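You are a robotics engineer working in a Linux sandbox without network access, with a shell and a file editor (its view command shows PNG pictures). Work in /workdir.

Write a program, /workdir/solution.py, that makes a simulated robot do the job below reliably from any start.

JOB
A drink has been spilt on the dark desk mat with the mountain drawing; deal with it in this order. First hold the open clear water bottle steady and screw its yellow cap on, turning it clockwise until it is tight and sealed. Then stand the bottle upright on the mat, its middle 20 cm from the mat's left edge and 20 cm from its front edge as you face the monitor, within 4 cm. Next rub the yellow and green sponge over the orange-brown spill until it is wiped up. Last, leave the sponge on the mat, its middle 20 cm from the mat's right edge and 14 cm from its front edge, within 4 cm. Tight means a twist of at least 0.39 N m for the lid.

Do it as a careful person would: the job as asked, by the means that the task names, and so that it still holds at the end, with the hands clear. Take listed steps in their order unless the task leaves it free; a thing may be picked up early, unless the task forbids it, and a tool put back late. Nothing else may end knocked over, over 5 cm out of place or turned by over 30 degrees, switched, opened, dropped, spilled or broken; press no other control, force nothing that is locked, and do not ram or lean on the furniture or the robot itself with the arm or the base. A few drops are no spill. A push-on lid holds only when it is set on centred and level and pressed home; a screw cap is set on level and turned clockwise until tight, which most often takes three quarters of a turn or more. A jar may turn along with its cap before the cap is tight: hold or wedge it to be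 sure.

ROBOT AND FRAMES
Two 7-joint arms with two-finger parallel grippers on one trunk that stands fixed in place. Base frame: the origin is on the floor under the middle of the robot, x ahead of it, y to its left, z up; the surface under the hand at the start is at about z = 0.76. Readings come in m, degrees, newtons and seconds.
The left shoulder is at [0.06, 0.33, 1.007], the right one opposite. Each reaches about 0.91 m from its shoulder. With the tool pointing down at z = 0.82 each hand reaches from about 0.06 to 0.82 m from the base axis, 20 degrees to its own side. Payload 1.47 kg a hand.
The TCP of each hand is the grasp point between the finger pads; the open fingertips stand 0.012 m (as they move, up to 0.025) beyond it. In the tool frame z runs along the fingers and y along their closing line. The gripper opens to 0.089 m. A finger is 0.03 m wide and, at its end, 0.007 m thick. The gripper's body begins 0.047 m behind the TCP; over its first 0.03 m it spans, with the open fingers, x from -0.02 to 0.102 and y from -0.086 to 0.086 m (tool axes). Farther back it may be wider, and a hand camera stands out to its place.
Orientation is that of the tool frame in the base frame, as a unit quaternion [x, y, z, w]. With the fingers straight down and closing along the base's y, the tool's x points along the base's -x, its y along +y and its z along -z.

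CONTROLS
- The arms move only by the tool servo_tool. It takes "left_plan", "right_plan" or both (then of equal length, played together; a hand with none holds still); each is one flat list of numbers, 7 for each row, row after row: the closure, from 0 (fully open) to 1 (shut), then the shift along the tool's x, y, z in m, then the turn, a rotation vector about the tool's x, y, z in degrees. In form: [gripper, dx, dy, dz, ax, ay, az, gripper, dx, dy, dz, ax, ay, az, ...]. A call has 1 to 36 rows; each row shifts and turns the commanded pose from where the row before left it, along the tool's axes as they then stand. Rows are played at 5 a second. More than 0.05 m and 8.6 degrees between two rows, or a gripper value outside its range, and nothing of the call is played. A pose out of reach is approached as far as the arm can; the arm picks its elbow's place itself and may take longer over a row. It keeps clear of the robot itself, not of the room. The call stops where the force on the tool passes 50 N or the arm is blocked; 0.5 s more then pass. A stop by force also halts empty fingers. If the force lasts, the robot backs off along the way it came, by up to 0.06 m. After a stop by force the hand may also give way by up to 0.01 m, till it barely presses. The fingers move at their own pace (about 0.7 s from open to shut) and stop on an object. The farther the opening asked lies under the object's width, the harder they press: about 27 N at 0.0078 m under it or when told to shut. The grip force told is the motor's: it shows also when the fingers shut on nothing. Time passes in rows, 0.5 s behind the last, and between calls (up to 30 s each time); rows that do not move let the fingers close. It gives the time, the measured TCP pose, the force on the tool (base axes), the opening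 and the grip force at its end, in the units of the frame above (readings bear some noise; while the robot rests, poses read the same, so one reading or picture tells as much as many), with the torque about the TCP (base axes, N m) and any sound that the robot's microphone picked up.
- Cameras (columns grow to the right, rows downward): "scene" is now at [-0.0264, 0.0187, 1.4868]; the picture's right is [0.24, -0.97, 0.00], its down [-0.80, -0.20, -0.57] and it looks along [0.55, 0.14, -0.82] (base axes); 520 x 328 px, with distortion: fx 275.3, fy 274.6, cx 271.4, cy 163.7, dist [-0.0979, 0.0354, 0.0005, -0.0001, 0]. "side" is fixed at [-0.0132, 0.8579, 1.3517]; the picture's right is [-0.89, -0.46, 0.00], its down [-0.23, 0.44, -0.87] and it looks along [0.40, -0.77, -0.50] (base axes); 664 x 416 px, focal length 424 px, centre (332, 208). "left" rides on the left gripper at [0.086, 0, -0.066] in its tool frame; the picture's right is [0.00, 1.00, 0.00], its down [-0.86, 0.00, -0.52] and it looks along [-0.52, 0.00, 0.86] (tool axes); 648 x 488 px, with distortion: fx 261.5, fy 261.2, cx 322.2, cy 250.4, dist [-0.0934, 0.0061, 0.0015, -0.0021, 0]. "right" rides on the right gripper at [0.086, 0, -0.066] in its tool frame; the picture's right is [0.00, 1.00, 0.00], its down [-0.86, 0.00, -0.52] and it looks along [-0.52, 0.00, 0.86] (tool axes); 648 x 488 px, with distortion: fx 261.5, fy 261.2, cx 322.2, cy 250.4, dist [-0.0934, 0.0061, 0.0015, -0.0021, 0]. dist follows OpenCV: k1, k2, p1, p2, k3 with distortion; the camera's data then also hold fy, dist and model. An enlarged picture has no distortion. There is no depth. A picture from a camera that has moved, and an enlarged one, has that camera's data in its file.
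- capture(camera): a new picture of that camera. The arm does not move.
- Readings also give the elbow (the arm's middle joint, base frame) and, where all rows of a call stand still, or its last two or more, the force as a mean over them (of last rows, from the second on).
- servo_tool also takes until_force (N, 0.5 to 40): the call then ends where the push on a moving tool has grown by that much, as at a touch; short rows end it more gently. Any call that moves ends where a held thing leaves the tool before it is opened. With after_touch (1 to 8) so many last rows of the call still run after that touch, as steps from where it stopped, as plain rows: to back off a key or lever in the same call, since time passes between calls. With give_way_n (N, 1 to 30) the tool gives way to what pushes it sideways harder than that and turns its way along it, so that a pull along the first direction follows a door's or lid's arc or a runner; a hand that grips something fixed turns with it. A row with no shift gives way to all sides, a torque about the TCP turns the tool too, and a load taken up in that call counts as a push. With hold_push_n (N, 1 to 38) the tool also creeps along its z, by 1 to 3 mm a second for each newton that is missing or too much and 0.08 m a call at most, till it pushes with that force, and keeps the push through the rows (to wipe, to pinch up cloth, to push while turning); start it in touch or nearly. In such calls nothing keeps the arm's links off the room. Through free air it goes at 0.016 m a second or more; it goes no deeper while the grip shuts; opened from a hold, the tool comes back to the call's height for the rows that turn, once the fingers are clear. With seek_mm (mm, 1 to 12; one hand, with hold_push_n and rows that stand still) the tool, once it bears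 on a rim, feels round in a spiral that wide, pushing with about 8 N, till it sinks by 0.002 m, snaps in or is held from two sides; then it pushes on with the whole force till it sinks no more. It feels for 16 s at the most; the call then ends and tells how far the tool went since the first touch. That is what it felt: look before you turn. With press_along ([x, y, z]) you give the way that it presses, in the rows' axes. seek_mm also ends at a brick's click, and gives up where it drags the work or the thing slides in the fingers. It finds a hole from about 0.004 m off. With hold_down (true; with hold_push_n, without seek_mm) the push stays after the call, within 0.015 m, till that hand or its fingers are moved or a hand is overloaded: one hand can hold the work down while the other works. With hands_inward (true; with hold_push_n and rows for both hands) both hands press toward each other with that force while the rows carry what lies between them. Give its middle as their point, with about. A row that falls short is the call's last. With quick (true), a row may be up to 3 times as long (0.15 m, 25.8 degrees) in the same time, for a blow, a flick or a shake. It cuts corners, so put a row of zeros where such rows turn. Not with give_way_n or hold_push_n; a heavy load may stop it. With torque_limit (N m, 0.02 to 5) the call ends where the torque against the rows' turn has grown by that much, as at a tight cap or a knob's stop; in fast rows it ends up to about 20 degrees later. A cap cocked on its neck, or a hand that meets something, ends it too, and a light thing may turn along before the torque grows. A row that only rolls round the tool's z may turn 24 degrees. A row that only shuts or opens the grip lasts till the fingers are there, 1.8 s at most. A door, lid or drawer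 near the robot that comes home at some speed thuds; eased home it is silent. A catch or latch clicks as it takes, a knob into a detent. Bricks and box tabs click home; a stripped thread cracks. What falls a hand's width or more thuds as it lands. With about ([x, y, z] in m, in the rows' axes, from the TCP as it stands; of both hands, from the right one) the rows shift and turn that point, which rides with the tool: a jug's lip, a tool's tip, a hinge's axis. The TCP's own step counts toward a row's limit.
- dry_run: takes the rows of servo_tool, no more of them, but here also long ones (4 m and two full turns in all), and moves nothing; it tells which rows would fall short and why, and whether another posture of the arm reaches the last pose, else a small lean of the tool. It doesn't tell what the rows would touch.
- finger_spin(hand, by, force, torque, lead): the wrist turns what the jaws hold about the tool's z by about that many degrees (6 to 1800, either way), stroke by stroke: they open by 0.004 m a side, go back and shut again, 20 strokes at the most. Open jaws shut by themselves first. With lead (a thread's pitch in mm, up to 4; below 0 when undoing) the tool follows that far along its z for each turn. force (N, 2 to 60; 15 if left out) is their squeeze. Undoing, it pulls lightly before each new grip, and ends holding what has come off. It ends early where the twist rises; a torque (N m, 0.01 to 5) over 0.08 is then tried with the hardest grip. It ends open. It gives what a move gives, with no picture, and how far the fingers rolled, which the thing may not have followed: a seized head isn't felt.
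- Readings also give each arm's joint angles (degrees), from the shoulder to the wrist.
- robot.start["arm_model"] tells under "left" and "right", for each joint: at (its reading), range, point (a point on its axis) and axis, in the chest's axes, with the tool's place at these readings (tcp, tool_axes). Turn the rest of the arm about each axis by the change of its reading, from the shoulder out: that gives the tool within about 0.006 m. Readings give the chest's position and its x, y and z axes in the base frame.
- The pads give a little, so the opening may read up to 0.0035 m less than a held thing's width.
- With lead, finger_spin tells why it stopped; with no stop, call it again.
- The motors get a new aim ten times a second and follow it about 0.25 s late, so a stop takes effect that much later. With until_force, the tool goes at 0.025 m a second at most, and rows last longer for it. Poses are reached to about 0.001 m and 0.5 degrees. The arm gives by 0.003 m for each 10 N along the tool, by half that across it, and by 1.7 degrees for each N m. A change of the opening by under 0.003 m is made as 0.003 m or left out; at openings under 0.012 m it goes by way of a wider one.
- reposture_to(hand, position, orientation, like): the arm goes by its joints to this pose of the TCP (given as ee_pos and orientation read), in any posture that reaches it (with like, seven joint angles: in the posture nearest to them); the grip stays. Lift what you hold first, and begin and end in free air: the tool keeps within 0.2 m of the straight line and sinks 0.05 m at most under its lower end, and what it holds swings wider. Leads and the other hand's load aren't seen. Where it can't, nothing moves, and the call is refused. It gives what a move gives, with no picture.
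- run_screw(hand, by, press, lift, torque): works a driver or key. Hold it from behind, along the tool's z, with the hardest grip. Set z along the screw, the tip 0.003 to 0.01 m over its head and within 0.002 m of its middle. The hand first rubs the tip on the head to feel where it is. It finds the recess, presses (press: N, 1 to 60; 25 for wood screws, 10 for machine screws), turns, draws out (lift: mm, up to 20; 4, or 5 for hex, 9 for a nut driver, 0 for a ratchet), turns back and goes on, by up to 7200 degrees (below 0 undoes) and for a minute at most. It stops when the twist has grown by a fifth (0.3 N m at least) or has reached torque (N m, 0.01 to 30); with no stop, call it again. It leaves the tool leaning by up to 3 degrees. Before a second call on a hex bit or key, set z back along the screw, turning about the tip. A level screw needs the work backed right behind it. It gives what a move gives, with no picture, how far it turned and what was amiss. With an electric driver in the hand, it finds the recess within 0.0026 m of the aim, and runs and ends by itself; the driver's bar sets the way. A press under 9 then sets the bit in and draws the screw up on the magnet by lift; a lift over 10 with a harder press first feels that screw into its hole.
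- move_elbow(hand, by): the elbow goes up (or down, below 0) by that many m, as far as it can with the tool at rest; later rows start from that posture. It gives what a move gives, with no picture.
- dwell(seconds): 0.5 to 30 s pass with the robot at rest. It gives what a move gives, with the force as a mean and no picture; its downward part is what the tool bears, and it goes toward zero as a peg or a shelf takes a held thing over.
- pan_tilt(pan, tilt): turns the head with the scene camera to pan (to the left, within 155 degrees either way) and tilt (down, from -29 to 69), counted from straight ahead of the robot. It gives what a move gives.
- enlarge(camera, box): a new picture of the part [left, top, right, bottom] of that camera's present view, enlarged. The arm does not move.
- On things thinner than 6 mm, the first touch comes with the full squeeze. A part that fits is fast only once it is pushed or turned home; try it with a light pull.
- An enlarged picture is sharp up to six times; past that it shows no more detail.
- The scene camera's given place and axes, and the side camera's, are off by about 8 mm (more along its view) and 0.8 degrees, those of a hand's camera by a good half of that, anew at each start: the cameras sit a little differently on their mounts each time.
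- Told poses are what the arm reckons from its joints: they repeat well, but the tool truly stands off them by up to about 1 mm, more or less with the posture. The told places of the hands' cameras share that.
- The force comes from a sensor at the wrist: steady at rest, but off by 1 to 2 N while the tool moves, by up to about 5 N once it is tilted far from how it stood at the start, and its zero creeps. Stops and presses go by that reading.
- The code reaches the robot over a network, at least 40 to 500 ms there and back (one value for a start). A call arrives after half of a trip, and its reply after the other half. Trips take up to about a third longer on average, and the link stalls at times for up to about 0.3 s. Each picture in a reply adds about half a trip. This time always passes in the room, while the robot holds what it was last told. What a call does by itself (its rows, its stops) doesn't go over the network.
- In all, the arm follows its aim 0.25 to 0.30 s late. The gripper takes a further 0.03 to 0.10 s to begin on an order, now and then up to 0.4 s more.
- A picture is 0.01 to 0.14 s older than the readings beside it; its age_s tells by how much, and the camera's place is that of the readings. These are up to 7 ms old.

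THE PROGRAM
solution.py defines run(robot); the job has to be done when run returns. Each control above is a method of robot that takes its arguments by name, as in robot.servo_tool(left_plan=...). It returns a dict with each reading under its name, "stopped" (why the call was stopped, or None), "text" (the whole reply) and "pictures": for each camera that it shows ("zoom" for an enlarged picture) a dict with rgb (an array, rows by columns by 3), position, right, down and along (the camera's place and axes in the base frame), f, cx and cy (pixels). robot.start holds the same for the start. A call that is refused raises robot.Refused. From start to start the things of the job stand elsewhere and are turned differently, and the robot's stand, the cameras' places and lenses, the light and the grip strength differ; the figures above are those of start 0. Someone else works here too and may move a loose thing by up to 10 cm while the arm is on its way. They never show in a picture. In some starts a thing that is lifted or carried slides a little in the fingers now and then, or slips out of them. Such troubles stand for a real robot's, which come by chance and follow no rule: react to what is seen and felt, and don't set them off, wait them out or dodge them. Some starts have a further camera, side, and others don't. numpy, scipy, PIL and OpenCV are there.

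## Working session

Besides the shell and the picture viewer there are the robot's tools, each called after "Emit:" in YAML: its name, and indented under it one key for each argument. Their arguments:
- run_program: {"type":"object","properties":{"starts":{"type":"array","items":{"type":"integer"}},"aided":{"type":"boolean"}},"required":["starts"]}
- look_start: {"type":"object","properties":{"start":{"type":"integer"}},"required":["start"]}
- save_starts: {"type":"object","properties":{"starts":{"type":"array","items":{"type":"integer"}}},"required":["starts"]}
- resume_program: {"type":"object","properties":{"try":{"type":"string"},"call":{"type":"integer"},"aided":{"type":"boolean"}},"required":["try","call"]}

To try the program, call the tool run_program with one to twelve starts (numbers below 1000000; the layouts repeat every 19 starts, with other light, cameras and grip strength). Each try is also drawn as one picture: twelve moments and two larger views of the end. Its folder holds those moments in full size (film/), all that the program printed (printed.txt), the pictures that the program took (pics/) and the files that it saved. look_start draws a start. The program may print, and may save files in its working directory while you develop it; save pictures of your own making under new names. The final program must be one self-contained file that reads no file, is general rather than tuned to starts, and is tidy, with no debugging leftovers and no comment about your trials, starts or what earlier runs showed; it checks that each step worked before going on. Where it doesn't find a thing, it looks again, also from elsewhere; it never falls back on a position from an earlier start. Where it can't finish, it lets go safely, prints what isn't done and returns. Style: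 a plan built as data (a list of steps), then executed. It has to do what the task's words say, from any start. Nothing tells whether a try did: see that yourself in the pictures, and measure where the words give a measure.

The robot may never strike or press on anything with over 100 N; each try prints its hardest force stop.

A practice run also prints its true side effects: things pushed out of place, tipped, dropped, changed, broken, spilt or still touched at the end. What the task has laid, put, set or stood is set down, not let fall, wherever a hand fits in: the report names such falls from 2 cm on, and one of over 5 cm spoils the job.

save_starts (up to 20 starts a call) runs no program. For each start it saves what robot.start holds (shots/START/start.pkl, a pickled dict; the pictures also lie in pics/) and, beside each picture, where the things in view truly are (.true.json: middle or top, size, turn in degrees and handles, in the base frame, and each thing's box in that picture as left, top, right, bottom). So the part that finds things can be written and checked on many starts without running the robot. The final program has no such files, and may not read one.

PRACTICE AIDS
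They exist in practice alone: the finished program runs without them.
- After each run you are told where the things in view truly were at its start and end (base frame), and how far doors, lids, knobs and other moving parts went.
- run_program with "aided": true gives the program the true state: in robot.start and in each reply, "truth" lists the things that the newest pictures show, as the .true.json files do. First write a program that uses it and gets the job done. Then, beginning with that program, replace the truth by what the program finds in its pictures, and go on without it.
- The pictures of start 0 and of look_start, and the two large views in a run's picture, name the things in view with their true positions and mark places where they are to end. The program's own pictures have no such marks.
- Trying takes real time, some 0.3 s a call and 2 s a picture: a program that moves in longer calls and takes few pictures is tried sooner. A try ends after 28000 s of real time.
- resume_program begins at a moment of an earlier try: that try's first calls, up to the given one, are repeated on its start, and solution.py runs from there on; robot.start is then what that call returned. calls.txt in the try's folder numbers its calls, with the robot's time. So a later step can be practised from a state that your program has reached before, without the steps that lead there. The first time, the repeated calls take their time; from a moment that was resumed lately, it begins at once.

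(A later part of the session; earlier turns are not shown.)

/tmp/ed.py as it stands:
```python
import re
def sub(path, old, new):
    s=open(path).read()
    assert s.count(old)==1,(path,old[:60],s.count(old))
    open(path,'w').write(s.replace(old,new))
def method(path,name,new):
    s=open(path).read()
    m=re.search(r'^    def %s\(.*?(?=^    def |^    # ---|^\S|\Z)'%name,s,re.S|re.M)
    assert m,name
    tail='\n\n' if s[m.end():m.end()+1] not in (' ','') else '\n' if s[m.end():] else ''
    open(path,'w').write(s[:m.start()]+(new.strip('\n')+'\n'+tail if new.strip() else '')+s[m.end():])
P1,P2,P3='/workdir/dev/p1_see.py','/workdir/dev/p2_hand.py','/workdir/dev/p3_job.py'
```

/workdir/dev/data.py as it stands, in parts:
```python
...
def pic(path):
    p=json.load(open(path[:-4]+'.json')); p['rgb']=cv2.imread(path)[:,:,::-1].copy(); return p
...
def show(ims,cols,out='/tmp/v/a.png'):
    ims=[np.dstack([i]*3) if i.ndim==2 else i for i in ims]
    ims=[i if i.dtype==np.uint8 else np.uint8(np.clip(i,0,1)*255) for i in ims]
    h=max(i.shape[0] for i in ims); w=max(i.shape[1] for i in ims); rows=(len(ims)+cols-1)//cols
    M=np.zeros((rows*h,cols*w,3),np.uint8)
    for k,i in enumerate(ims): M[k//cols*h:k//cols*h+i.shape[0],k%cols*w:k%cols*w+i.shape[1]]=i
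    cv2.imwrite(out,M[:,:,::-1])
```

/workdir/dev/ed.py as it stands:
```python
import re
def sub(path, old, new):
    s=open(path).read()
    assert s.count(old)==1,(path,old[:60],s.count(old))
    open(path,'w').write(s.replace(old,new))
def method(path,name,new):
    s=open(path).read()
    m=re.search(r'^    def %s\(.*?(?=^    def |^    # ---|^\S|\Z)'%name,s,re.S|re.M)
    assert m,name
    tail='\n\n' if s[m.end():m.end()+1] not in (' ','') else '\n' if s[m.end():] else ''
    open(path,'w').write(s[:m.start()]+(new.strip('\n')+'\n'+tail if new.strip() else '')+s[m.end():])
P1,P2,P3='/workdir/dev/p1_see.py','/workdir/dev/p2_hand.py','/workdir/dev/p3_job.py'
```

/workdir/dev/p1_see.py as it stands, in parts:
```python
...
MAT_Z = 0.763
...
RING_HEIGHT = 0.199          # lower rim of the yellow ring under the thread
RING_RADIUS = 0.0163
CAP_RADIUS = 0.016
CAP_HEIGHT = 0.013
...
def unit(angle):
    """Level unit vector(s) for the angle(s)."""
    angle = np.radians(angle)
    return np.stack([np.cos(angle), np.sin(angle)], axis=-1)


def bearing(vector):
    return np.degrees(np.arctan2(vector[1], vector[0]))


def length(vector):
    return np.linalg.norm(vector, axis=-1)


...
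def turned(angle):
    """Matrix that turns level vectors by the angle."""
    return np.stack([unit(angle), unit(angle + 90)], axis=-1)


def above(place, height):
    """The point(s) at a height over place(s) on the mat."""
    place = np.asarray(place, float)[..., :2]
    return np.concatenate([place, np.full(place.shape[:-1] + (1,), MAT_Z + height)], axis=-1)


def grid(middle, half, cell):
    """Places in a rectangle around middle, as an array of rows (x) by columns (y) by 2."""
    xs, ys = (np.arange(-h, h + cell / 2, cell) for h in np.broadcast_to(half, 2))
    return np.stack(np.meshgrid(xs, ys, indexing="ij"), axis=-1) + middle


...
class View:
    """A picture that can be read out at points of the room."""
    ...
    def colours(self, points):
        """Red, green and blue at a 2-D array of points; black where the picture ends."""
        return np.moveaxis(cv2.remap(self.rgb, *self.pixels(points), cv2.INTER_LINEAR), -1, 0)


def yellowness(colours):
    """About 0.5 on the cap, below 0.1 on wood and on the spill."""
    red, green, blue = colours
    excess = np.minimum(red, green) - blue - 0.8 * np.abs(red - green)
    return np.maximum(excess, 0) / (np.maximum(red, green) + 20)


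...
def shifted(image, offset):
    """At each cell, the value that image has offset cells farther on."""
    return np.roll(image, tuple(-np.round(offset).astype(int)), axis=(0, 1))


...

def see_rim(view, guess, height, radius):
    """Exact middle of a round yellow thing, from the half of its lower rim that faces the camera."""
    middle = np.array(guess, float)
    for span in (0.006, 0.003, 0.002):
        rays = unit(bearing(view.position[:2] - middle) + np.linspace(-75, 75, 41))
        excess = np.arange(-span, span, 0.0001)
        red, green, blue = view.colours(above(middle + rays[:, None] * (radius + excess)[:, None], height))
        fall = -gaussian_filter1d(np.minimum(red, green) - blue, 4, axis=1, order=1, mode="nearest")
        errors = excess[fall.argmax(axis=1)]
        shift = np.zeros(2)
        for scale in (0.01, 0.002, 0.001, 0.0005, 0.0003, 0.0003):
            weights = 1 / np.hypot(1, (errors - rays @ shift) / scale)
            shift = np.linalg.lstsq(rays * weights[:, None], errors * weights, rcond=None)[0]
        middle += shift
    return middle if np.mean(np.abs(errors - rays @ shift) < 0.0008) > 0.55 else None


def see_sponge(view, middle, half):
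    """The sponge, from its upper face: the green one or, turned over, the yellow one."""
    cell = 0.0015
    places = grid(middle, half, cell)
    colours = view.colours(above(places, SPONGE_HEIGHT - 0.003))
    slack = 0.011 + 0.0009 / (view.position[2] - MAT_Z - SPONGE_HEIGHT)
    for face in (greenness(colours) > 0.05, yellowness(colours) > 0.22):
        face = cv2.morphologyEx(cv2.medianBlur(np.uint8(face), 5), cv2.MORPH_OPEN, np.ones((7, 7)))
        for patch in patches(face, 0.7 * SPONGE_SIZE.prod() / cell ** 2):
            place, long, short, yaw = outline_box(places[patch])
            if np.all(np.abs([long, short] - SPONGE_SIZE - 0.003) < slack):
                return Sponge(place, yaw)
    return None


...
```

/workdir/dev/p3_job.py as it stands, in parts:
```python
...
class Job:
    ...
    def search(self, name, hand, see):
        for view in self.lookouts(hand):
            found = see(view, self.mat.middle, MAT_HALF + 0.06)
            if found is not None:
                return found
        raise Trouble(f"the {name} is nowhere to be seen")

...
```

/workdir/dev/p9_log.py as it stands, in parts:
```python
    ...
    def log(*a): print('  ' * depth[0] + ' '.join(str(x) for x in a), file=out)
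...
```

```bash
cd /workdir; sed -n '/^> set_cap_on/,/^> tighten/p' runs/009_start29/log.txt | grep -E "= cap_in|= pinch|see_rim None|<lid|put_cap|= sight_neck" | sed -E 's/ +/ /g; s/q=\[[^]]*\]//' | cut -c1-190; for s in 34 9; do sed -n '/^> tighten_cap/,/^> stand/p' runs/009_start$s/log.txt | grep servo | sed -E 's/ +/ /g; s/q=\[[^]]*\]//; s/!! stopped[^<]*//; s/t=[0-9.]* //' | cut -c1-200; done
```

```text
 = sight_neck [0.5579 0.1183]
 = sight_neck [0.5591 0.1168]
 = pinch_cap 0.026100000000000012
 = cap_in_hand [0.0007 0.0032]
 #48 servo L t=85.7 p=[0.4004,0.1503,1.0224] F=[0.1,0.3,-0.2] Tz=-0.01 w=0.0308/26.1  <lid ([0.401,0.15,1.005],0,-90.0)>
 #49 servo L t=88.0 p=[0.5583,0.1169,1.0205] F=[0.1,0.3,-0.2] Tz=0.0 w=0.0308/26.5  <lid ([0.559,0.116,1.003],1,-84.0)>
 #50 captu {'camera': 'left'} <lid ([0.558,0.116,1.003],1,-84.0)>
 = cap_in_hand [0.0022 0.0029]
 > put_cap_down
 #51 servo L t=90.8 p=[0.3995,0.1501,1.0225] F=[0.3,0.2,-0.1] Tz=0.0 w=0.0308/25.8  <lid ([0.4,0.15,1.01],0,-84.0)>
 #52 servo L t=93.3 p=[0.4002,0.1491,0.8136] F=[0.1,0.0,-0.3] Tz=0.0 w=0.0308/26.2  <lid ([0.4,0.149,0.801],0,-84.0)>
 #53 servo {'until_force': 3} L t=96.6 p=[0.3995,0.1501,0.7891] F=[0.0,0.2,-0.3] Tz=0.0 w=0.0308/26.4  <lid ([0.4,0.15,0.776],0,-84.0)>
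 #54 servo L t=99.1 p=[0.4,0.15,0.7894] F=[0.1,0.2,-0.2] Tz=0.0 w=0.05/0.1  <lid ([0.4,0.15,0.77],0,-85.0)>
 = sight_neck [0.5583 0.1169]
 = sight_neck [0.5581 0.1173]
 #67 servo L t=129.4 p=[0.3989,0.148,0.789] F=[0.0,0.1,-0.2] Tz=-0.01 w=0.0312/2.9  <lid ([0.399,0.149,0.77],0,-86.0)>
 = pinch_cap 0.026000000000000023
 = cap_in_hand [-0.001 0.0029]
 #70 servo L t=134.3 p=[0.3997,0.1494,1.0217] F=[0.2,0.1,-0.2] Tz=-0.01 w=0.0308/25.4  <lid ([0.399,0.15,1.011],0,-88.0)>
 #71 servo L t=136.6 p=[0.5585,0.117,1.0222] F=[0.3,0.2,-0.4] Tz=0.0 w=0.0308/25.9  <lid ([0.558,0.118,1.012],1,-84.0)>
 = see_rim None
 > put_cap_down
 #73 servo L t=139.4 p=[0.399,0.1487,1.0229] F=[0.2,0.1,-0.2] Tz=0.0 w=0.0308/25.7  <lid ([0.398,0.149,1.012],0,-84.0)>
 #74 servo L t=141.8 p=[0.4003,0.1498,0.8139] F=[0.3,0.0,-0.1] Tz=0.01 w=0.0308/25.5  <lid ([0.4,0.151,0.804],0,-84.0)>
 #75 servo {'until_force': 3} L t=145.1 p=[0.3997,0.1479,0.7885] F=[0.3,0.3,-0.2] Tz=0.0 w=0.0308/25.3  <lid ([0.4,0.149,0.779],0,-84.0)>
 #76 servo L t=147.6 p=[0.3997,0.1479,0.7885] F=[0.1,0.2,0.0] Tz=0.0 w=0.05/0.0  <lid ([0.4,0.149,0.77],0,-84.0)>
 = sight_neck [0.5587 0.1168]
 = sight_neck [0.5582 0.1169]
 #89 servo L t=177.9 p=[0.3997,0.1472,0.7884] F=[0.3,0.2,-0.2] Tz=0.0 w=0.0312/2.6  <lid ([0.399,0.149,0.77],0,-85.0)>
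 = pinch_cap 0.025399999999999978
 = cap_in_hand [-0.0017 0.0032]
 #92 servo L t=182.8 p=[0.4,0.1485,1.0226] F=[0.3,0.1,-0.2] Tz=-0.01 w=0.0308/25.4  <lid ([0.399,0.15,1.008],0,-88.0)>
 #93 servo L t=185.1 p=[0.5581,0.1165,1.022] F=[0.4,0.2,-0.2] Tz=0.0 w=0.0308/25.9  <lid ([0.557,0.118,1.007],0,-84.0)>
 = cap_in_hand [0.001 0.0034]
 > put_cap_down
 #95 servo L t=187.8 p=[0.4003,0.1482,1.0222] F=[0.4,0.2,-0.3] Tz=-0.01 w=0.0308/25.7  <lid ([0.399,0.15,1.007],0,-84.0)>
 #96 servo L t=190.4 p=[0.3991,0.1474,0.8134] F=[0.3,0.2,-0.5] Tz=-0.01 w=0.0308/25.4  <lid ([0.398,0.149,0.798],0,-84.0)>
 #97 servo {'until_force': 3} L t=193.8 p=[0.4008,0.1481,0.7882] F=[0.4,-0.1,0.0] Tz=0.0 w=0.0308/25.6  !! stopped in row 12 (left hand): TOUCH <lid ([0.4,0.15,0.773],0,-84.0)>
 #98 servo L t=196.1 p=[0.4006,0.1482,0.7882] F=[0.2,0.2,-0.1] Tz=0.0 w=0.05/0.1  <lid ([0.4,0.15,0.77],0,-84.0)>
 = sight_neck [0.5576 0.1171]
 = sight_neck [0.5584 0.1166]
 #111 servo L t=225.9 p=[0.3988,0.1483,0.7891] F=[0.2,0.3,-0.2] Tz=0.0 w=0.0312/2.6  <lid ([0.399,0.149,0.77],1,-85.0)>
 = pinch_cap 0.026100000000000012
 = cap_in_hand [-0.0012 0.0029]
 #114 servo L t=230.8 p=[0.3997,0.1489,1.022] F=[0.2,0.3,-0.4] Tz=0.0 w=0.0312/25.8  <lid ([0.399,0.15,1.003],1,-85.0)>
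 #115 servo L t=233.1 p=[0.5583,0.1172,1.0215] F=[0.2,0.2,-0.2] Tz=-0.01 w=0.0312/26.5  <lid ([0.558,0.118,1.002],1,-81.0)>
 = cap_in_hand [-0.001 0.0029]
 #117 servo L t=235.1 p=[0.558,0.1171,1.0102] F=[0.2,0.3,-0.3] Tz=-0.01 w=0.0312/26.6  <lid ([0.557,0.118,0.991],0,-81.0)>
 #118 servo {'until_force': 3} L t=238.3 p=[0.5581,0.1165,0.9954] F=[0.6,-0.4,-0.1] Tz=0.0 w=0.0312/26.0  !! stopped in row 12 (left hand): TOUCH <wat ([0.558,0.117,0.87],0,51.0)> <lid ([0.5
 #70 servo {'hold_push_n': 4} L p=[0.4198,0.0632,0.9962] F=[-1.6,1.3,3.7] Tz=-0.04 w=0.0312/26.0  <lid ([0.419,0.063,0.976],1,-101.0)>
 #71 servo {'hold_push_n': 4, 'torque_limit': 0.12} L p=[0.4194,0.0626,0.9939] F=[-1.8,0.4,3.9] Tz=0.02 w=0.0312/26.1  <wat ([0.418,0.063,0.87],0,175.0)> <lid ([0.419,0.063,0.974],0,59.0)>
 #72 servo L p=[0.419,0.0627,0.994] F=[-1.0,0.8,3.8] Tz=-0.02 w=0.0312/26.5  <lid ([0.418,0.063,0.974],0,56.0)>
 #73 servo {'hold_push_n': 4, 'torque_limit': 0.12} L p=[0.4192,0.0629,0.9935] F=[-0.2,0.2,0.2] Tz=-0.22 w=0.0312/26.3  <wat ([0.418,0.063,0.87],0,176.0)> <lid ([0.418,0.063,0.973],0,12.0)>
 #74 servo L p=[0.4189,0.0636,0.9934] F=[0.0,-0.5,0.0] Tz=0.25 w=0.0312/26.3  <wat ([0.418,0.063,0.87],0,175.0)> <lid ([0.418,0.063,0.973],0,9.0)>
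 #75 servo L p=[0.4185,0.0634,0.9934] F=[0.5,-0.7,0.2] Tz=0.32 w=0.0312/26.1  <lid ([0.418,0.063,0.973],1,6.0)>
 #76 servo L p=[0.4189,0.0631,0.9933] F=[0.2,-0.3,-0.1] Tz=0.36 w=0.0312/26.0  <lid ([0.418,0.063,0.973],0,3.0)>
 #77 servo L p=[0.4196,0.0633,0.9933] F=[0.0,-0.5,0.0] Tz=0.48 w=0.0308/25.6  <lid ([0.418,0.063,0.973],0,0.0)>
 #78 servo L p=[0.4193,0.063,0.9933] F=[-0.3,-0.2,0.0] Tz=-0.01 w=0.0504/0.1  <wat ([0.418,0.063,0.87],0,176.0)> <lid ([0.418,0.063,0.973],0,1.0)>
 #79 servo L p=[0.4191,0.0631,1.0224] F=[0.3,-0.2,-0.4] Tz=-0.02 w=0.0504/0.1 
 #54 servo {'hold_push_n': 4} L p=[0.5541,0.0425,0.9948] F=[-1.0,0.4,3.9] Tz=-0.03 w=0.0307/27.0 
 #55 servo {'hold_push_n': 4, 'torque_limit': 0.12} L p=[0.5541,0.0421,0.9927] F=[-1.3,-0.4,4.2] Tz=0.0 w=0.0307/26.5  <lid ([0.555,0.043,0.974],0,69.0)>
 #56 servo L p=[0.5537,0.0421,0.9926] F=[-0.2,-0.6,3.2] Tz=0.02 w=0.0307/26.1  <lid ([0.554,0.043,0.974],0,65.0)>
 #57 servo {'hold_push_n': 4, 'torque_limit': 0.12} L p=[0.5532,0.0413,0.9919] F=[1.1,-0.1,0.8] Tz=-0.23 w=0.0312/26.4  <lid ([0.554,0.042,0.973],0,21.0)>
 #58 servo L p=[0.5535,0.0416,0.9919] F=[0.4,-0.7,0.3] Tz=0.28 w=0.0312/26.2  <wat ([0.554,0.042,0.87],0,-110.0)> <lid ([0.554,0.042,0.973],0,18.0)>
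 #59 servo L p=[0.5536,0.0415,0.9919] F=[0.0,-0.7,0.8] Tz=0.33 w=0.0312/26.2  <lid ([0.554,0.042,0.973],0,15.0)>
 #60 servo L p=[0.5537,0.0414,0.9918] F=[0.5,-0.3,0.3] Tz=0.37 w=0.0312/26.6  <lid ([0.554,0.042,0.973],0,12.0)>
 #61 servo L p=[0.5537,0.0418,0.9919] F=[0.2,0.0,0.6] Tz=0.5 w=0.0312/26.5  <lid ([0.555,0.043,0.973],0,8.0)>
 #62 servo L p=[0.5534,0.0417,0.9918] F=[0.0,0.1,0.3] Tz=0.0 w=0.0504/0.0  <wat ([0.554,0.042,0.87],0,-109.0)> <lid ([0.554,0.042,0.973],0,10.0)>
 #63 servo L p=[0.5535,0.0419,1.0226] F=[0.3,0.2,0.8] Tz=0.0 w=0.0504/0.0 
```

```bash
cd /workdir; sed -n '/^> stand_bottle/,$p' runs/009_start29/log.txt | grep -E "<wat|<spo|shelf_gap -?0" | sed -E 's/ +/ /g; s/q=\[[^]]*\]//; s/!! stopped[^<]*/!/; s/t=[0-9.]* //; s/<lid[^>]*>//; s/Tz=\S*//' | cut -c1-170; grep -n "left" runs/009_start29/calls.txt | sed -n '1,3p' | cut -c1-200; ls runs/009_start29/pics/*left.png | xargs -n1 basename | tr '\n' ' '
```

```text
 #134 servo R p=[0.5572,0.1127,0.8838] F=[0.5,0.7,-5.2]  w=0.0593/26.6  <wat ([0.559,0.116,0.879],0,50.0)> 
 #135 servo {'until_force': 2.0} R p=[0.5361,0.1383,0.8846] F=[0.8,0.8,-4.9]  w=0.0593/26.8  <wat ([0.537,0.142,0.88],0,53.0)> 
 #136 servo {'until_force': 2.0} R p=[0.5154,0.1645,0.8833] F=[0.7,0.6,-4.9]  w=0.0593/27.0  <wat ([0.517,0.168,0.879],1,56.0)> 
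 #137 servo {'until_force': 2.0} R p=[0.4955,0.1907,0.8844] F=[0.8,0.4,-5.1]  w=0.0593/27.1  <wat ([0.497,0.194,0.88],1,59.0)> 
 #138 servo {'until_force': 2.0} R p=[0.4747,0.2159,0.8842] F=[0.8,0.4,-4.9]  w=0.0593/27.2  <wat ([0.476,0.219,0.879],0,62.0)> 
 #139 servo {'until_force': 2.0} R p=[0.4547,0.2416,0.8833] F=[0.8,0.5,-5.1]  w=0.0593/27.2  <wat ([0.456,0.245,0.879],0,64.0)> 
 #140 servo {'until_force': 2.5} R p=[0.4545,0.2423,0.8743] F=[0.9,1.0,-3.9]  w=0.0593/26.6  !<wat ([0.455,0.246,0.87],0,64.0)> 
 #141 servo R p=[0.4551,0.2415,0.8742] F=[0.9,0.6,-0.7]  w=0.0887/0.0  <wat ([0.455,0.245,0.87],0,64.0)> 
 #146 servo R p=[0.4544,0.2423,0.8747] F=[2.1,0.3,-0.2]  w=0.0608/7.4  <wat ([0.455,0.246,0.87],0,64.0)> 
 #148 servo R p=[0.4542,0.243,0.8737] F=[1.0,0.6,-0.9]  w=0.0887/0.1  <wat ([0.455,0.245,0.87],0,64.0)> 
 = shelf_gap -0.011554761061750074
 = shelf_gap -0.011554761061750074
 #168 servo R p=[0.5523,-0.1127,0.7939] F=[-0.4,0.6,1.1]  w=0.06/3.2  <spo ([0.558,-0.1,0.779],None,0.795)>
 #169 servo R p=[0.5526,-0.1124,0.7983] F=[-0.1,0.0,3.4]  w=0.034/11.8  <spo ([0.559,-0.101,0.78],None,0.798)>
 #170 servo R p=[0.4917,-0.1133,0.8046] F=[0.4,0.6,0.4]  w=0.0336/10.8  <spo ([0.499,-0.101,0.783],None,0.803)>
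 #171 servo {'until_force': 3} R p=[0.4928,-0.1122,0.801] F=[0.1,0.2,1.8]  w=0.034/11.5  !<spo ([0.5,-0.101,0.781],None,0.799)>
 #172 servo R p=[0.4923,-0.1123,0.8005] F=[-0.1,0.5,-0.2]  w=0.0887/0.1  <spo ([0.498,-0.101,0.779],None,0.795)>
 = shelf_gap 0.052111869263566826
 #185 servo R p=[0.4957,-0.113,0.793] F=[-0.3,0.5,0.4]  w=0.0608/2.0  <spo ([0.499,-0.101,0.779],None,0.795)>
 #186 servo R p=[0.4965,-0.113,0.7977] F=[-0.7,0.2,3.4]  w=0.0344/12.7  <spo ([0.499,-0.101,0.78],None,0.796)>
 #187 servo R p=[0.4957,-0.1129,0.8088] F=[-0.2,0.6,0.1]  w=0.034/10.8  <spo ([0.499,-0.101,0.789],None,0.807)>
 #188 servo R p=[0.3447,-0.0466,0.8108] F=[0.0,0.4,-0.1]  w=0.0336/11.4  <spo ([0.346,-0.034,0.79],None,0.809)>
 #189 servo {'until_force': 3} R p=[0.3446,-0.0462,0.8001] F=[-0.3,0.4,1.2]  w=0.0336/11.6  !<spo ([0.346,-0.034,0.781],None,0.799)>
 #190 servo {'hold_push_n': 7.0} R p=[0.3448,-0.0456,0.7969] F=[-0.1,-0.3,4.6]  w=0.034/12.6  <spo ([0.346,-0.034,0.78],None,0.796)>
 #191 servo {'hold_push_n': 7.0} R p=[0.3496,-0.0459,0.7943] F=[6.0,0.1,5.0]  w=0.034/12.6  <spo ([0.353,-0.033,0.78],None,0.798)>
 #193 servo R p=[0.344,-0.0466,0.8064] F=[-0.1,0.5,-0.2]  w=0.0336/11.3  <spo ([0.345,-0.034,0.786],None,0.805)>
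 #194 servo R p=[0.3396,-0.0968,0.8113] F=[0.1,0.4,-0.4]  w=0.0336/11.0  <spo ([0.341,-0.084,0.79],None,0.81)>
 #195 servo {'until_force': 3} R p=[0.3405,-0.097,0.7997] F=[0.0,0.5,1.5]  w=0.0336/11.4  !<spo ([0.341,-0.084,0.781],None,0.798)>
 #196 servo {'hold_push_n': 7.0} R p=[0.3406,-0.0963,0.7961] F=[-0.6,-0.4,4.9]  w=0.034/13.2  <spo ([0.342,-0.084,0.78],None,0.796)>
 #197 servo {'hold_push_n': 7.0} R p=[0.3453,-0.0958,0.7942] F=[6.0,0.3,5.1]  w=0.034/12.8  <spo ([0.349,-0.083,0.78],None,0.798)>
 #198 servo {'hold_push_n': 7.0} R p=[0.3448,-0.0957,0.7938] F=[5.7,0.1,4.8]  w=0.034/12.5  <spo ([0.348,-0.082,0.78],None,0.798)>
 #199 servo R p=[0.3405,-0.0964,0.8068] F=[0.1,0.6,-0.2]  w=0.0336/11.2  <spo ([0.341,-0.083,0.787],None,0.805)>
 #200 servo R p=[0.3994,-0.2538,0.8107] F=[0.1,0.7,-0.2]  w=0.0336/11.2  <spo ([0.406,-0.242,0.79],None,0.809)>
 #201 servo {'until_force': 3} R p=[0.3999,-0.2539,0.7998] F=[-0.1,0.6,1.4]  w=0.0336/12.0  !<spo ([0.407,-0.242,0.781],None,0.799)>
 #204 servo {'until_force': 3} R p=[0.4,-0.2537,0.7977] F=[-0.2,0.4,3.0]  w=0.034/11.9  <spo ([0.407,-0.242,0.78],None,0.797)>
 #205 servo R p=[0.3995,-0.2536,0.7956] F=[-0.2,0.7,0.0]  w=0.0883/0.1  <spo ([0.407,-0.243,0.779],None,0.795)>
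000_left.png 008_left.png 012_left.png 013_left.png 023_left.png 026_left.png 030_left.png 032_left.png 035_left.png 037_left.png 040_left.png 045_left.png 048_left.png 052_left.png 059_left.png 064_left.png 072_left.png 075_left.png 078_left.png 081_left.png 089_left.png 093_left.png 100_left.png 103_left.png 105_left.png 109_left.png 116_left.png 120_left.png 127_left.png 129_left.png 132_left.png 135_left.png 142_left.png 145_left.png 160_left.png 165_left.png 177_left.png 185_left.png 251_left.png 
```

```bash
cd /workdir; cat > /tmp/t.py <<'E'
import sys; sys.path.insert(0,'/workdir/dev')
from data import *
ims=[]
for n in '059 064 089 093 116 120 142 145'.split():
    p=pic(f'/workdir/runs/009_start29/pics/{n}_left.png')
    ims.append(cv2.resize(p['rgb'][200:400,240:400],None,fx=2,fy=2,interpolation=cv2.INTER_CUBIC))
show(ims,4)
E
python3 /tmp/t.py
```

```text
(no output)
```

View /tmp/v/a.png

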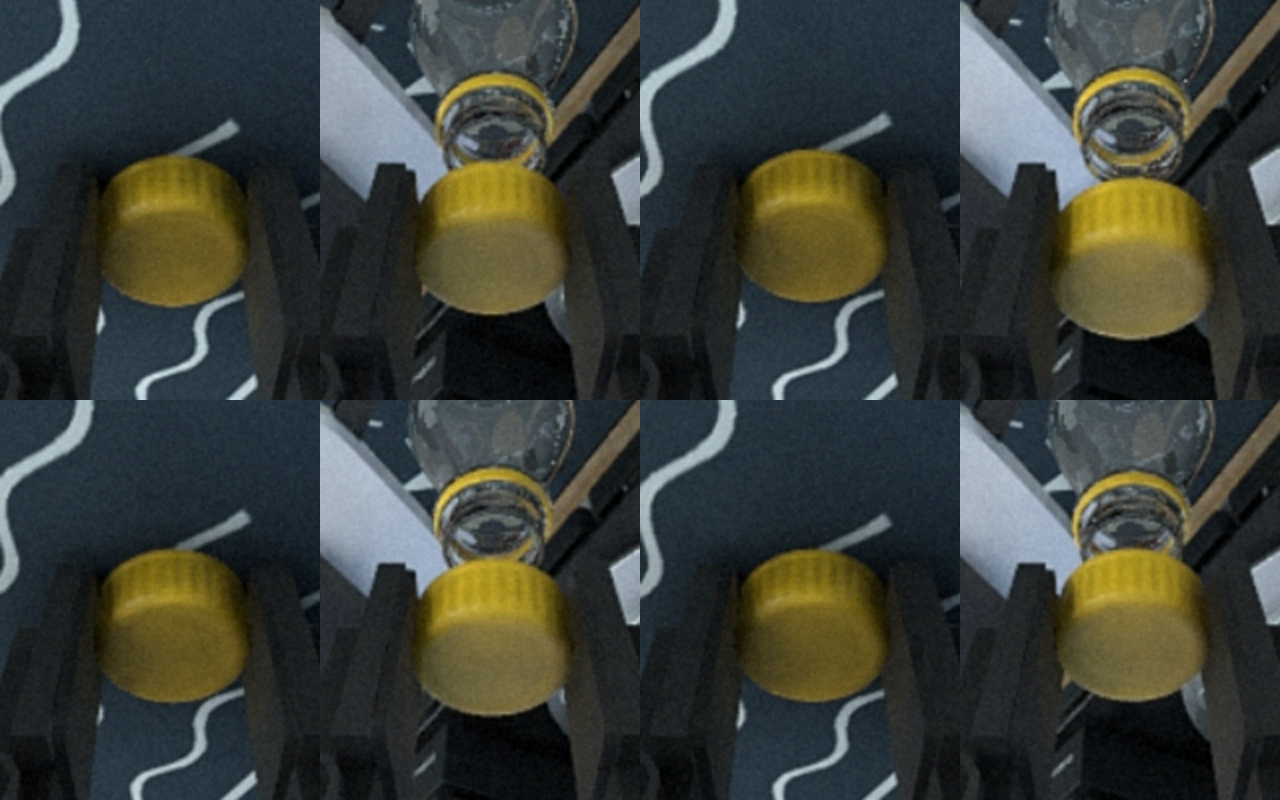

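```bash
cd /workdir/dev; cat > /tmp/e1.py <<'E'
exec(open('/workdir/dev/ed.py').read())
s=open(P1).read()
a=s.index('def see_rim('); b=s.index('def see_sponge(')
s=s[:a]+'''def rim_errors(view, points, rays, span):
    """How far beyond each point, along its level ray, the yellow ends."""
    excess = np.arange(-span, span, 0.0001)
    red, green, blue = view.colours(points[:, None] + level(rays)[:, None] * excess[:, None])
    fall = -gaussian_filter1d(np.minimum(red, green) - blue, 4, axis=1, order=1, mode="nearest")
    return excess[fall.argmax(axis=1)]


def robust_fit(effects, errors):
    """The shift that explains most of the errors, and whether enough of them agree with it."""
    shift = np.zeros(effects.shape[1])
    for scale in (0.01, 0.002, 0.001, 0.0005, 0.0003, 0.0003):
        weights = 1 / np.hypot(1, (errors - effects @ shift) / scale)
        shift = np.linalg.lstsq(effects * weights[:, None], errors * weights, rcond=None)[0]
    return shift, np.mean(np.abs(errors - effects @ shift) < 0.0008) > 0.55


def see_rim(view, guess, height, radius):
    """Exact place of a round yellow thing, from the half of its lower rim that faces the camera."""
    middle = np.array(guess, float)
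    for span in (0.006, 0.003, 0.002):
        rays = unit(bearing(view.position[:2] - middle) + np.linspace(-75, 75, 41))
        shift, sure = robust_fit(rays, rim_errors(view, above(middle + radius * rays, height), rays, span))
        middle += shift
    return middle if sure else None


def see_held_cap(view, guess):
    """Middle of the cap's underside at an unknown height, from its near lower and its far upper rim."""
    middle = np.array(guess, float)
    for span in (0.014, 0.008, 0.004, 0.002, 0.002):
        near = unit(bearing(view.position - middle) + np.linspace(-55, 55, 31))
        rays = np.vstack([near, -near])
        points = middle + np.column_stack([CAP_RADIUS * rays, np.repeat([0, CAP_HEIGHT], len(near))])
        sights = view.position - points
        parallax = -np.sum(rays * sights[:, :2], axis=1) / sights[:, 2]
        shift, sure = robust_fit(np.column_stack([rays, parallax]), rim_errors(view, points, rays, span))
        middle += shift
    return middle if sure and length(middle - guess) < 0.02 else None


'''+s[b:]
open(P1,'w').write(s)
sub(P1,'''def above(place, height):
    """The point(s) at a height over place(s) on the mat."""
    place = np.asarray(place, float)[..., :2]
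    return np.concatenate([place, np.full(place.shape[:-1] + (1,), MAT_Z + height)], axis=-1)
''','''def level(vector):
    """The level part of the vector(s), with three components."""
    vector = np.asarray(vector, float)
    return np.concatenate([vector[..., :2], np.zeros(vector.shape[:-1] + (1,))], axis=-1)


def above(place, height):
    """The point(s) at a height over place(s) on the mat."""
    return level(place) + [0, 0, MAT_Z + height]
''')
E
python3 /tmp/e1.py
cat > /workdir/dev/t3.py <<'E'
import sys,re; sys.path.insert(0,'/workdir/dev')
exec(open('/workdir/dev/p1_see.py').read())
from data import *
for d in sorted(glob.glob('/workdir/runs/009_*')):
    L=open(d+'/log.txt').read().split('\n')
    pics=sorted(glob.glob(d+'/pics/*_left.png'))[1:]; k=0; out=[]
    for i,l in enumerate(L):
        m=re.search(r' L t=\S+ p=(\S+)',l)
        if m: p=np.array(eval(m.group(1)))
        if "captu {'camera': 'left'}" in l:
            if 'cap_in_hand' in L[i-1]:
                v=View(pic(pics[k])); r=see_held_cap(v,p-[0,0,0.026])
                u=p[:2]-v.position[:2]; yaw=bearing(u)
                out.append(None if r is None else np.r_[(r-v.position)[:2]@turned(yaw)-[.086,0],r[2]-p[2]]*1000)
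            k+=1
    for a,b in zip(out[::2],out[1::2]): print(d[-8:],np.round(a,1),None if b is None else np.round(b-a,1))
E
python3 /workdir/dev/t3.py
```

```text
_start11 [  7.2   4.7 -42.6] None
_start12 [  2.3   0.2 -26.6] [ 1.  -0.1 -0.2]
_start13 [  2.1   2.5 -26.3] [ 0.1 -0.2 -0.5]
_start14 [  2.1  -5.  -30.5] [ 0.  -0.5 -1. ]
_start16 [  5.1   2.5 -32. ] [ 1.4 -0.4 -1.8]
9_start2 [  3.3   1.3 -30.8] [ 0.8 -0.  -0.1]
_start29 [ -4.2   3.1 -19.9] [ 0.2 -0.2  1.1]
_start29 [ -6.3   3.  -20.1] [ 1.5 -0.3  8.5]
_start29 [ -6.6   3.1 -19.2] [ 0.5 -0.   2.7]
_start29 [ -6.1   3.3 -19.8] [ 0.6 -0.1 -0.9]
_start34 [  5.3  -2.9 -29. ] [ 0.7  0.3 -0.8]
9_start5 [  1.6   1.1 -27.7] [ 0.9 -0.2 -1.7]
9_start6 [  2.7   1.3 -35.6] [ 0.7  1.  -0.3]
9_start8 [  0.4   2.9 -28.1] [ 1.3  0.2 -0.9]
9_start9 [  0.2  -1.  -28.4] [ 1.8 -0.4 -0.7]
```

```bash
cd /workdir; grep -n -B6 -A8 "see_rim None" runs/009_start11/log.txt | sed -E 's/ +/ /g; s/q=\[[^]]*\]//' | cut -c1-150; cat > /tmp/t.py <<'E'
import sys,re; sys.path.insert(0,'/workdir/dev')
from data import *
d='/workdir/runs/009_start11'
L=open(d+'/log.txt').read().split('\n')
pics=sorted(glob.glob(d+'/pics/*_left.png'))[1:]; k=0; ims=[]
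for i,l in enumerate(L):
    if "captu {'camera': 'left'}" in l:
        if 'cap_in_hand' in L[i-1] or 'see_rim None' in L[i+2]:
            print(pics[k]); ims.append(cv2.resize(pic(pics[k])['rgb'][180:380,230:410],None,fx=2,fy=2,interpolation=cv2.INTER_CUBIC))
        k+=1
show(ims,3)
E
python3 /tmp/t.py
```

```text
100- = see_rim [0.5804 0.0806]
101- = sight_neck [0.5832 0.0842]
102- > sight_neck
103- #40 servo L t=63.0 p=[0.5835,0.0843,1.0219] F=[0.0,-0.3,0.0] Tz=0.0 w=0.05/0.0 
104- #41 captu {'camera': 'left'}
105- = see_ring [0.4724 0.0142]
106: = see_rim None
107- #42 servo L t=65.4 p=[0.4726,0.0137,1.022] F=[0.0,0.2,0.0] Tz=0.0 w=0.05/0.1 
108- #43 captu {'camera': 'left'}
109- = see_ring [0.5728 0.0822]
110- = see_rim [0.5764 0.0814]
111- #44 servo L t=67.7 p=[0.5729,0.0826,1.0223] F=[-0.3,0.3,-0.1] Tz=0.0 w=0.05/0.1 
112- #45 captu {'camera': 'left'}
113- = see_ring [0.5832 0.089 ]
114- = see_rim [0.5856 0.0869]
/workdir/runs/009_start11/pics/050_left.png
/workdir/runs/009_start11/pics/065_left.png
/workdir/runs/009_start11/pics/069_left.png
```

View /tmp/v/a.png

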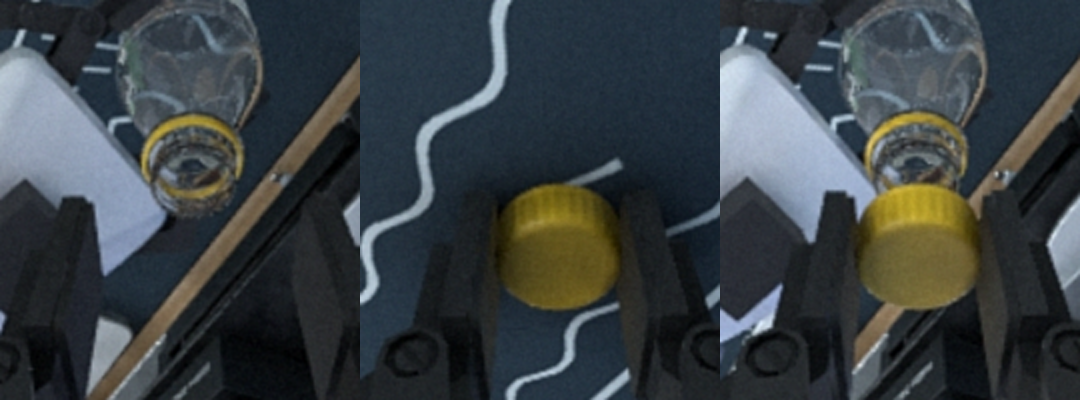

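```bash
cd /workdir; cat > dev/t4.py <<'E'
import sys,re; sys.path.insert(0,'/workdir/dev')
exec(open('/workdir/dev/p1_see.py').read())
from data import *
def scores(view,middle,half,scale):
    cell = 0.0012
    places = grid(middle, half, cell)
    yellow = yellowness(view.colours(above(places, RING_HEIGHT + 0.002)))
    band = cv2.dilate(yellow, np.ones((3, 3)))
    inside = cv2.blur(yellow, (5, 5))
    score = 0
    for ray in unit(np.arange(0, 360, 22.5)) * RING_RADIUS*scale / cell:
        ridge = shifted(band, 0.95 * ray) - np.maximum(shifted(yellow, 1.7 * ray), inside)
        score = score + np.clip(ridge, -0.2, 0.2) / 16
    score = cv2.GaussianBlur(score, (0, 0), 1)
    near=length(places-middle)<0.025
    return score[near].max(), score[length(places-middle)>0.04].max()
for d in sorted(glob.glob(sys.argv[1])):
    L=open(d+'/log.txt').read().split('\n')
    pics=sorted(glob.glob(d+'/pics/*_left.png'))[1:]; k=0; out=[]
    for i,l in enumerate(L):
        m=re.search(r'<wat \((\[.*?\])',l)
        if m: p=np.array(eval(m.group(1)))[:2]
        if "captu {'camera': 'left'}" in l:
            if 'see_ring' in L[i+1] and 'see_rim' in L[i+2]:
                v=View(pic(pics[k])); out.append([scores(v,p,0.13,s) for s in (0.86,1,1.14)])
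            k+=1
    out=np.array(out); print(d[-8:],'true min',out[:,:,0].min(0).round(3),'best',out[:,:,0].max(1).min().round(3),'false max',out[:,:,1].max(0).round(3))
E
python3 dev/t4.py '/workdir/runs/009_*'
```

```text
_start11 true min [0.18  0.096 0.069] best 0.18 false max [0.113 0.119 0.092]
_start12 true min [0.172 0.17  0.098] best 0.172 false max [0.088 0.077 0.073]
_start13 true min [0.162 0.165 0.088] best 0.165 false max [0.047 0.04  0.04 ]
_start14 true min [0.177 0.148 0.073] best 0.177 false max [0.055 0.045 0.038]
_start16 true min [0.177 0.158 0.073] best 0.177 false max [0.071 0.065 0.058]
9_start2 true min [0.161 0.147 0.08 ] best 0.161 false max [0.115 0.111 0.099]
_start29 true min [0.165 0.191 0.129] best 0.191 false max [0.096 0.083 0.065]
_start34 true min [0.176 0.176 0.098] best 0.176 false max [0.087 0.084 0.075]
9_start5 true min [0.175 0.17  0.09 ] best 0.175 false max [0.086 0.081 0.074]
9_start6 true min [0.15  0.134 0.079] best 0.15 false max [0.08  0.053 0.051]
9_start8 true min [0.179 0.175 0.09 ] best 0.179 false max [0.083 0.084 0.073]
9_start9 true min [0.177 0.175 0.085] best 0.179 false max [0.084 0.083 0.073]
```

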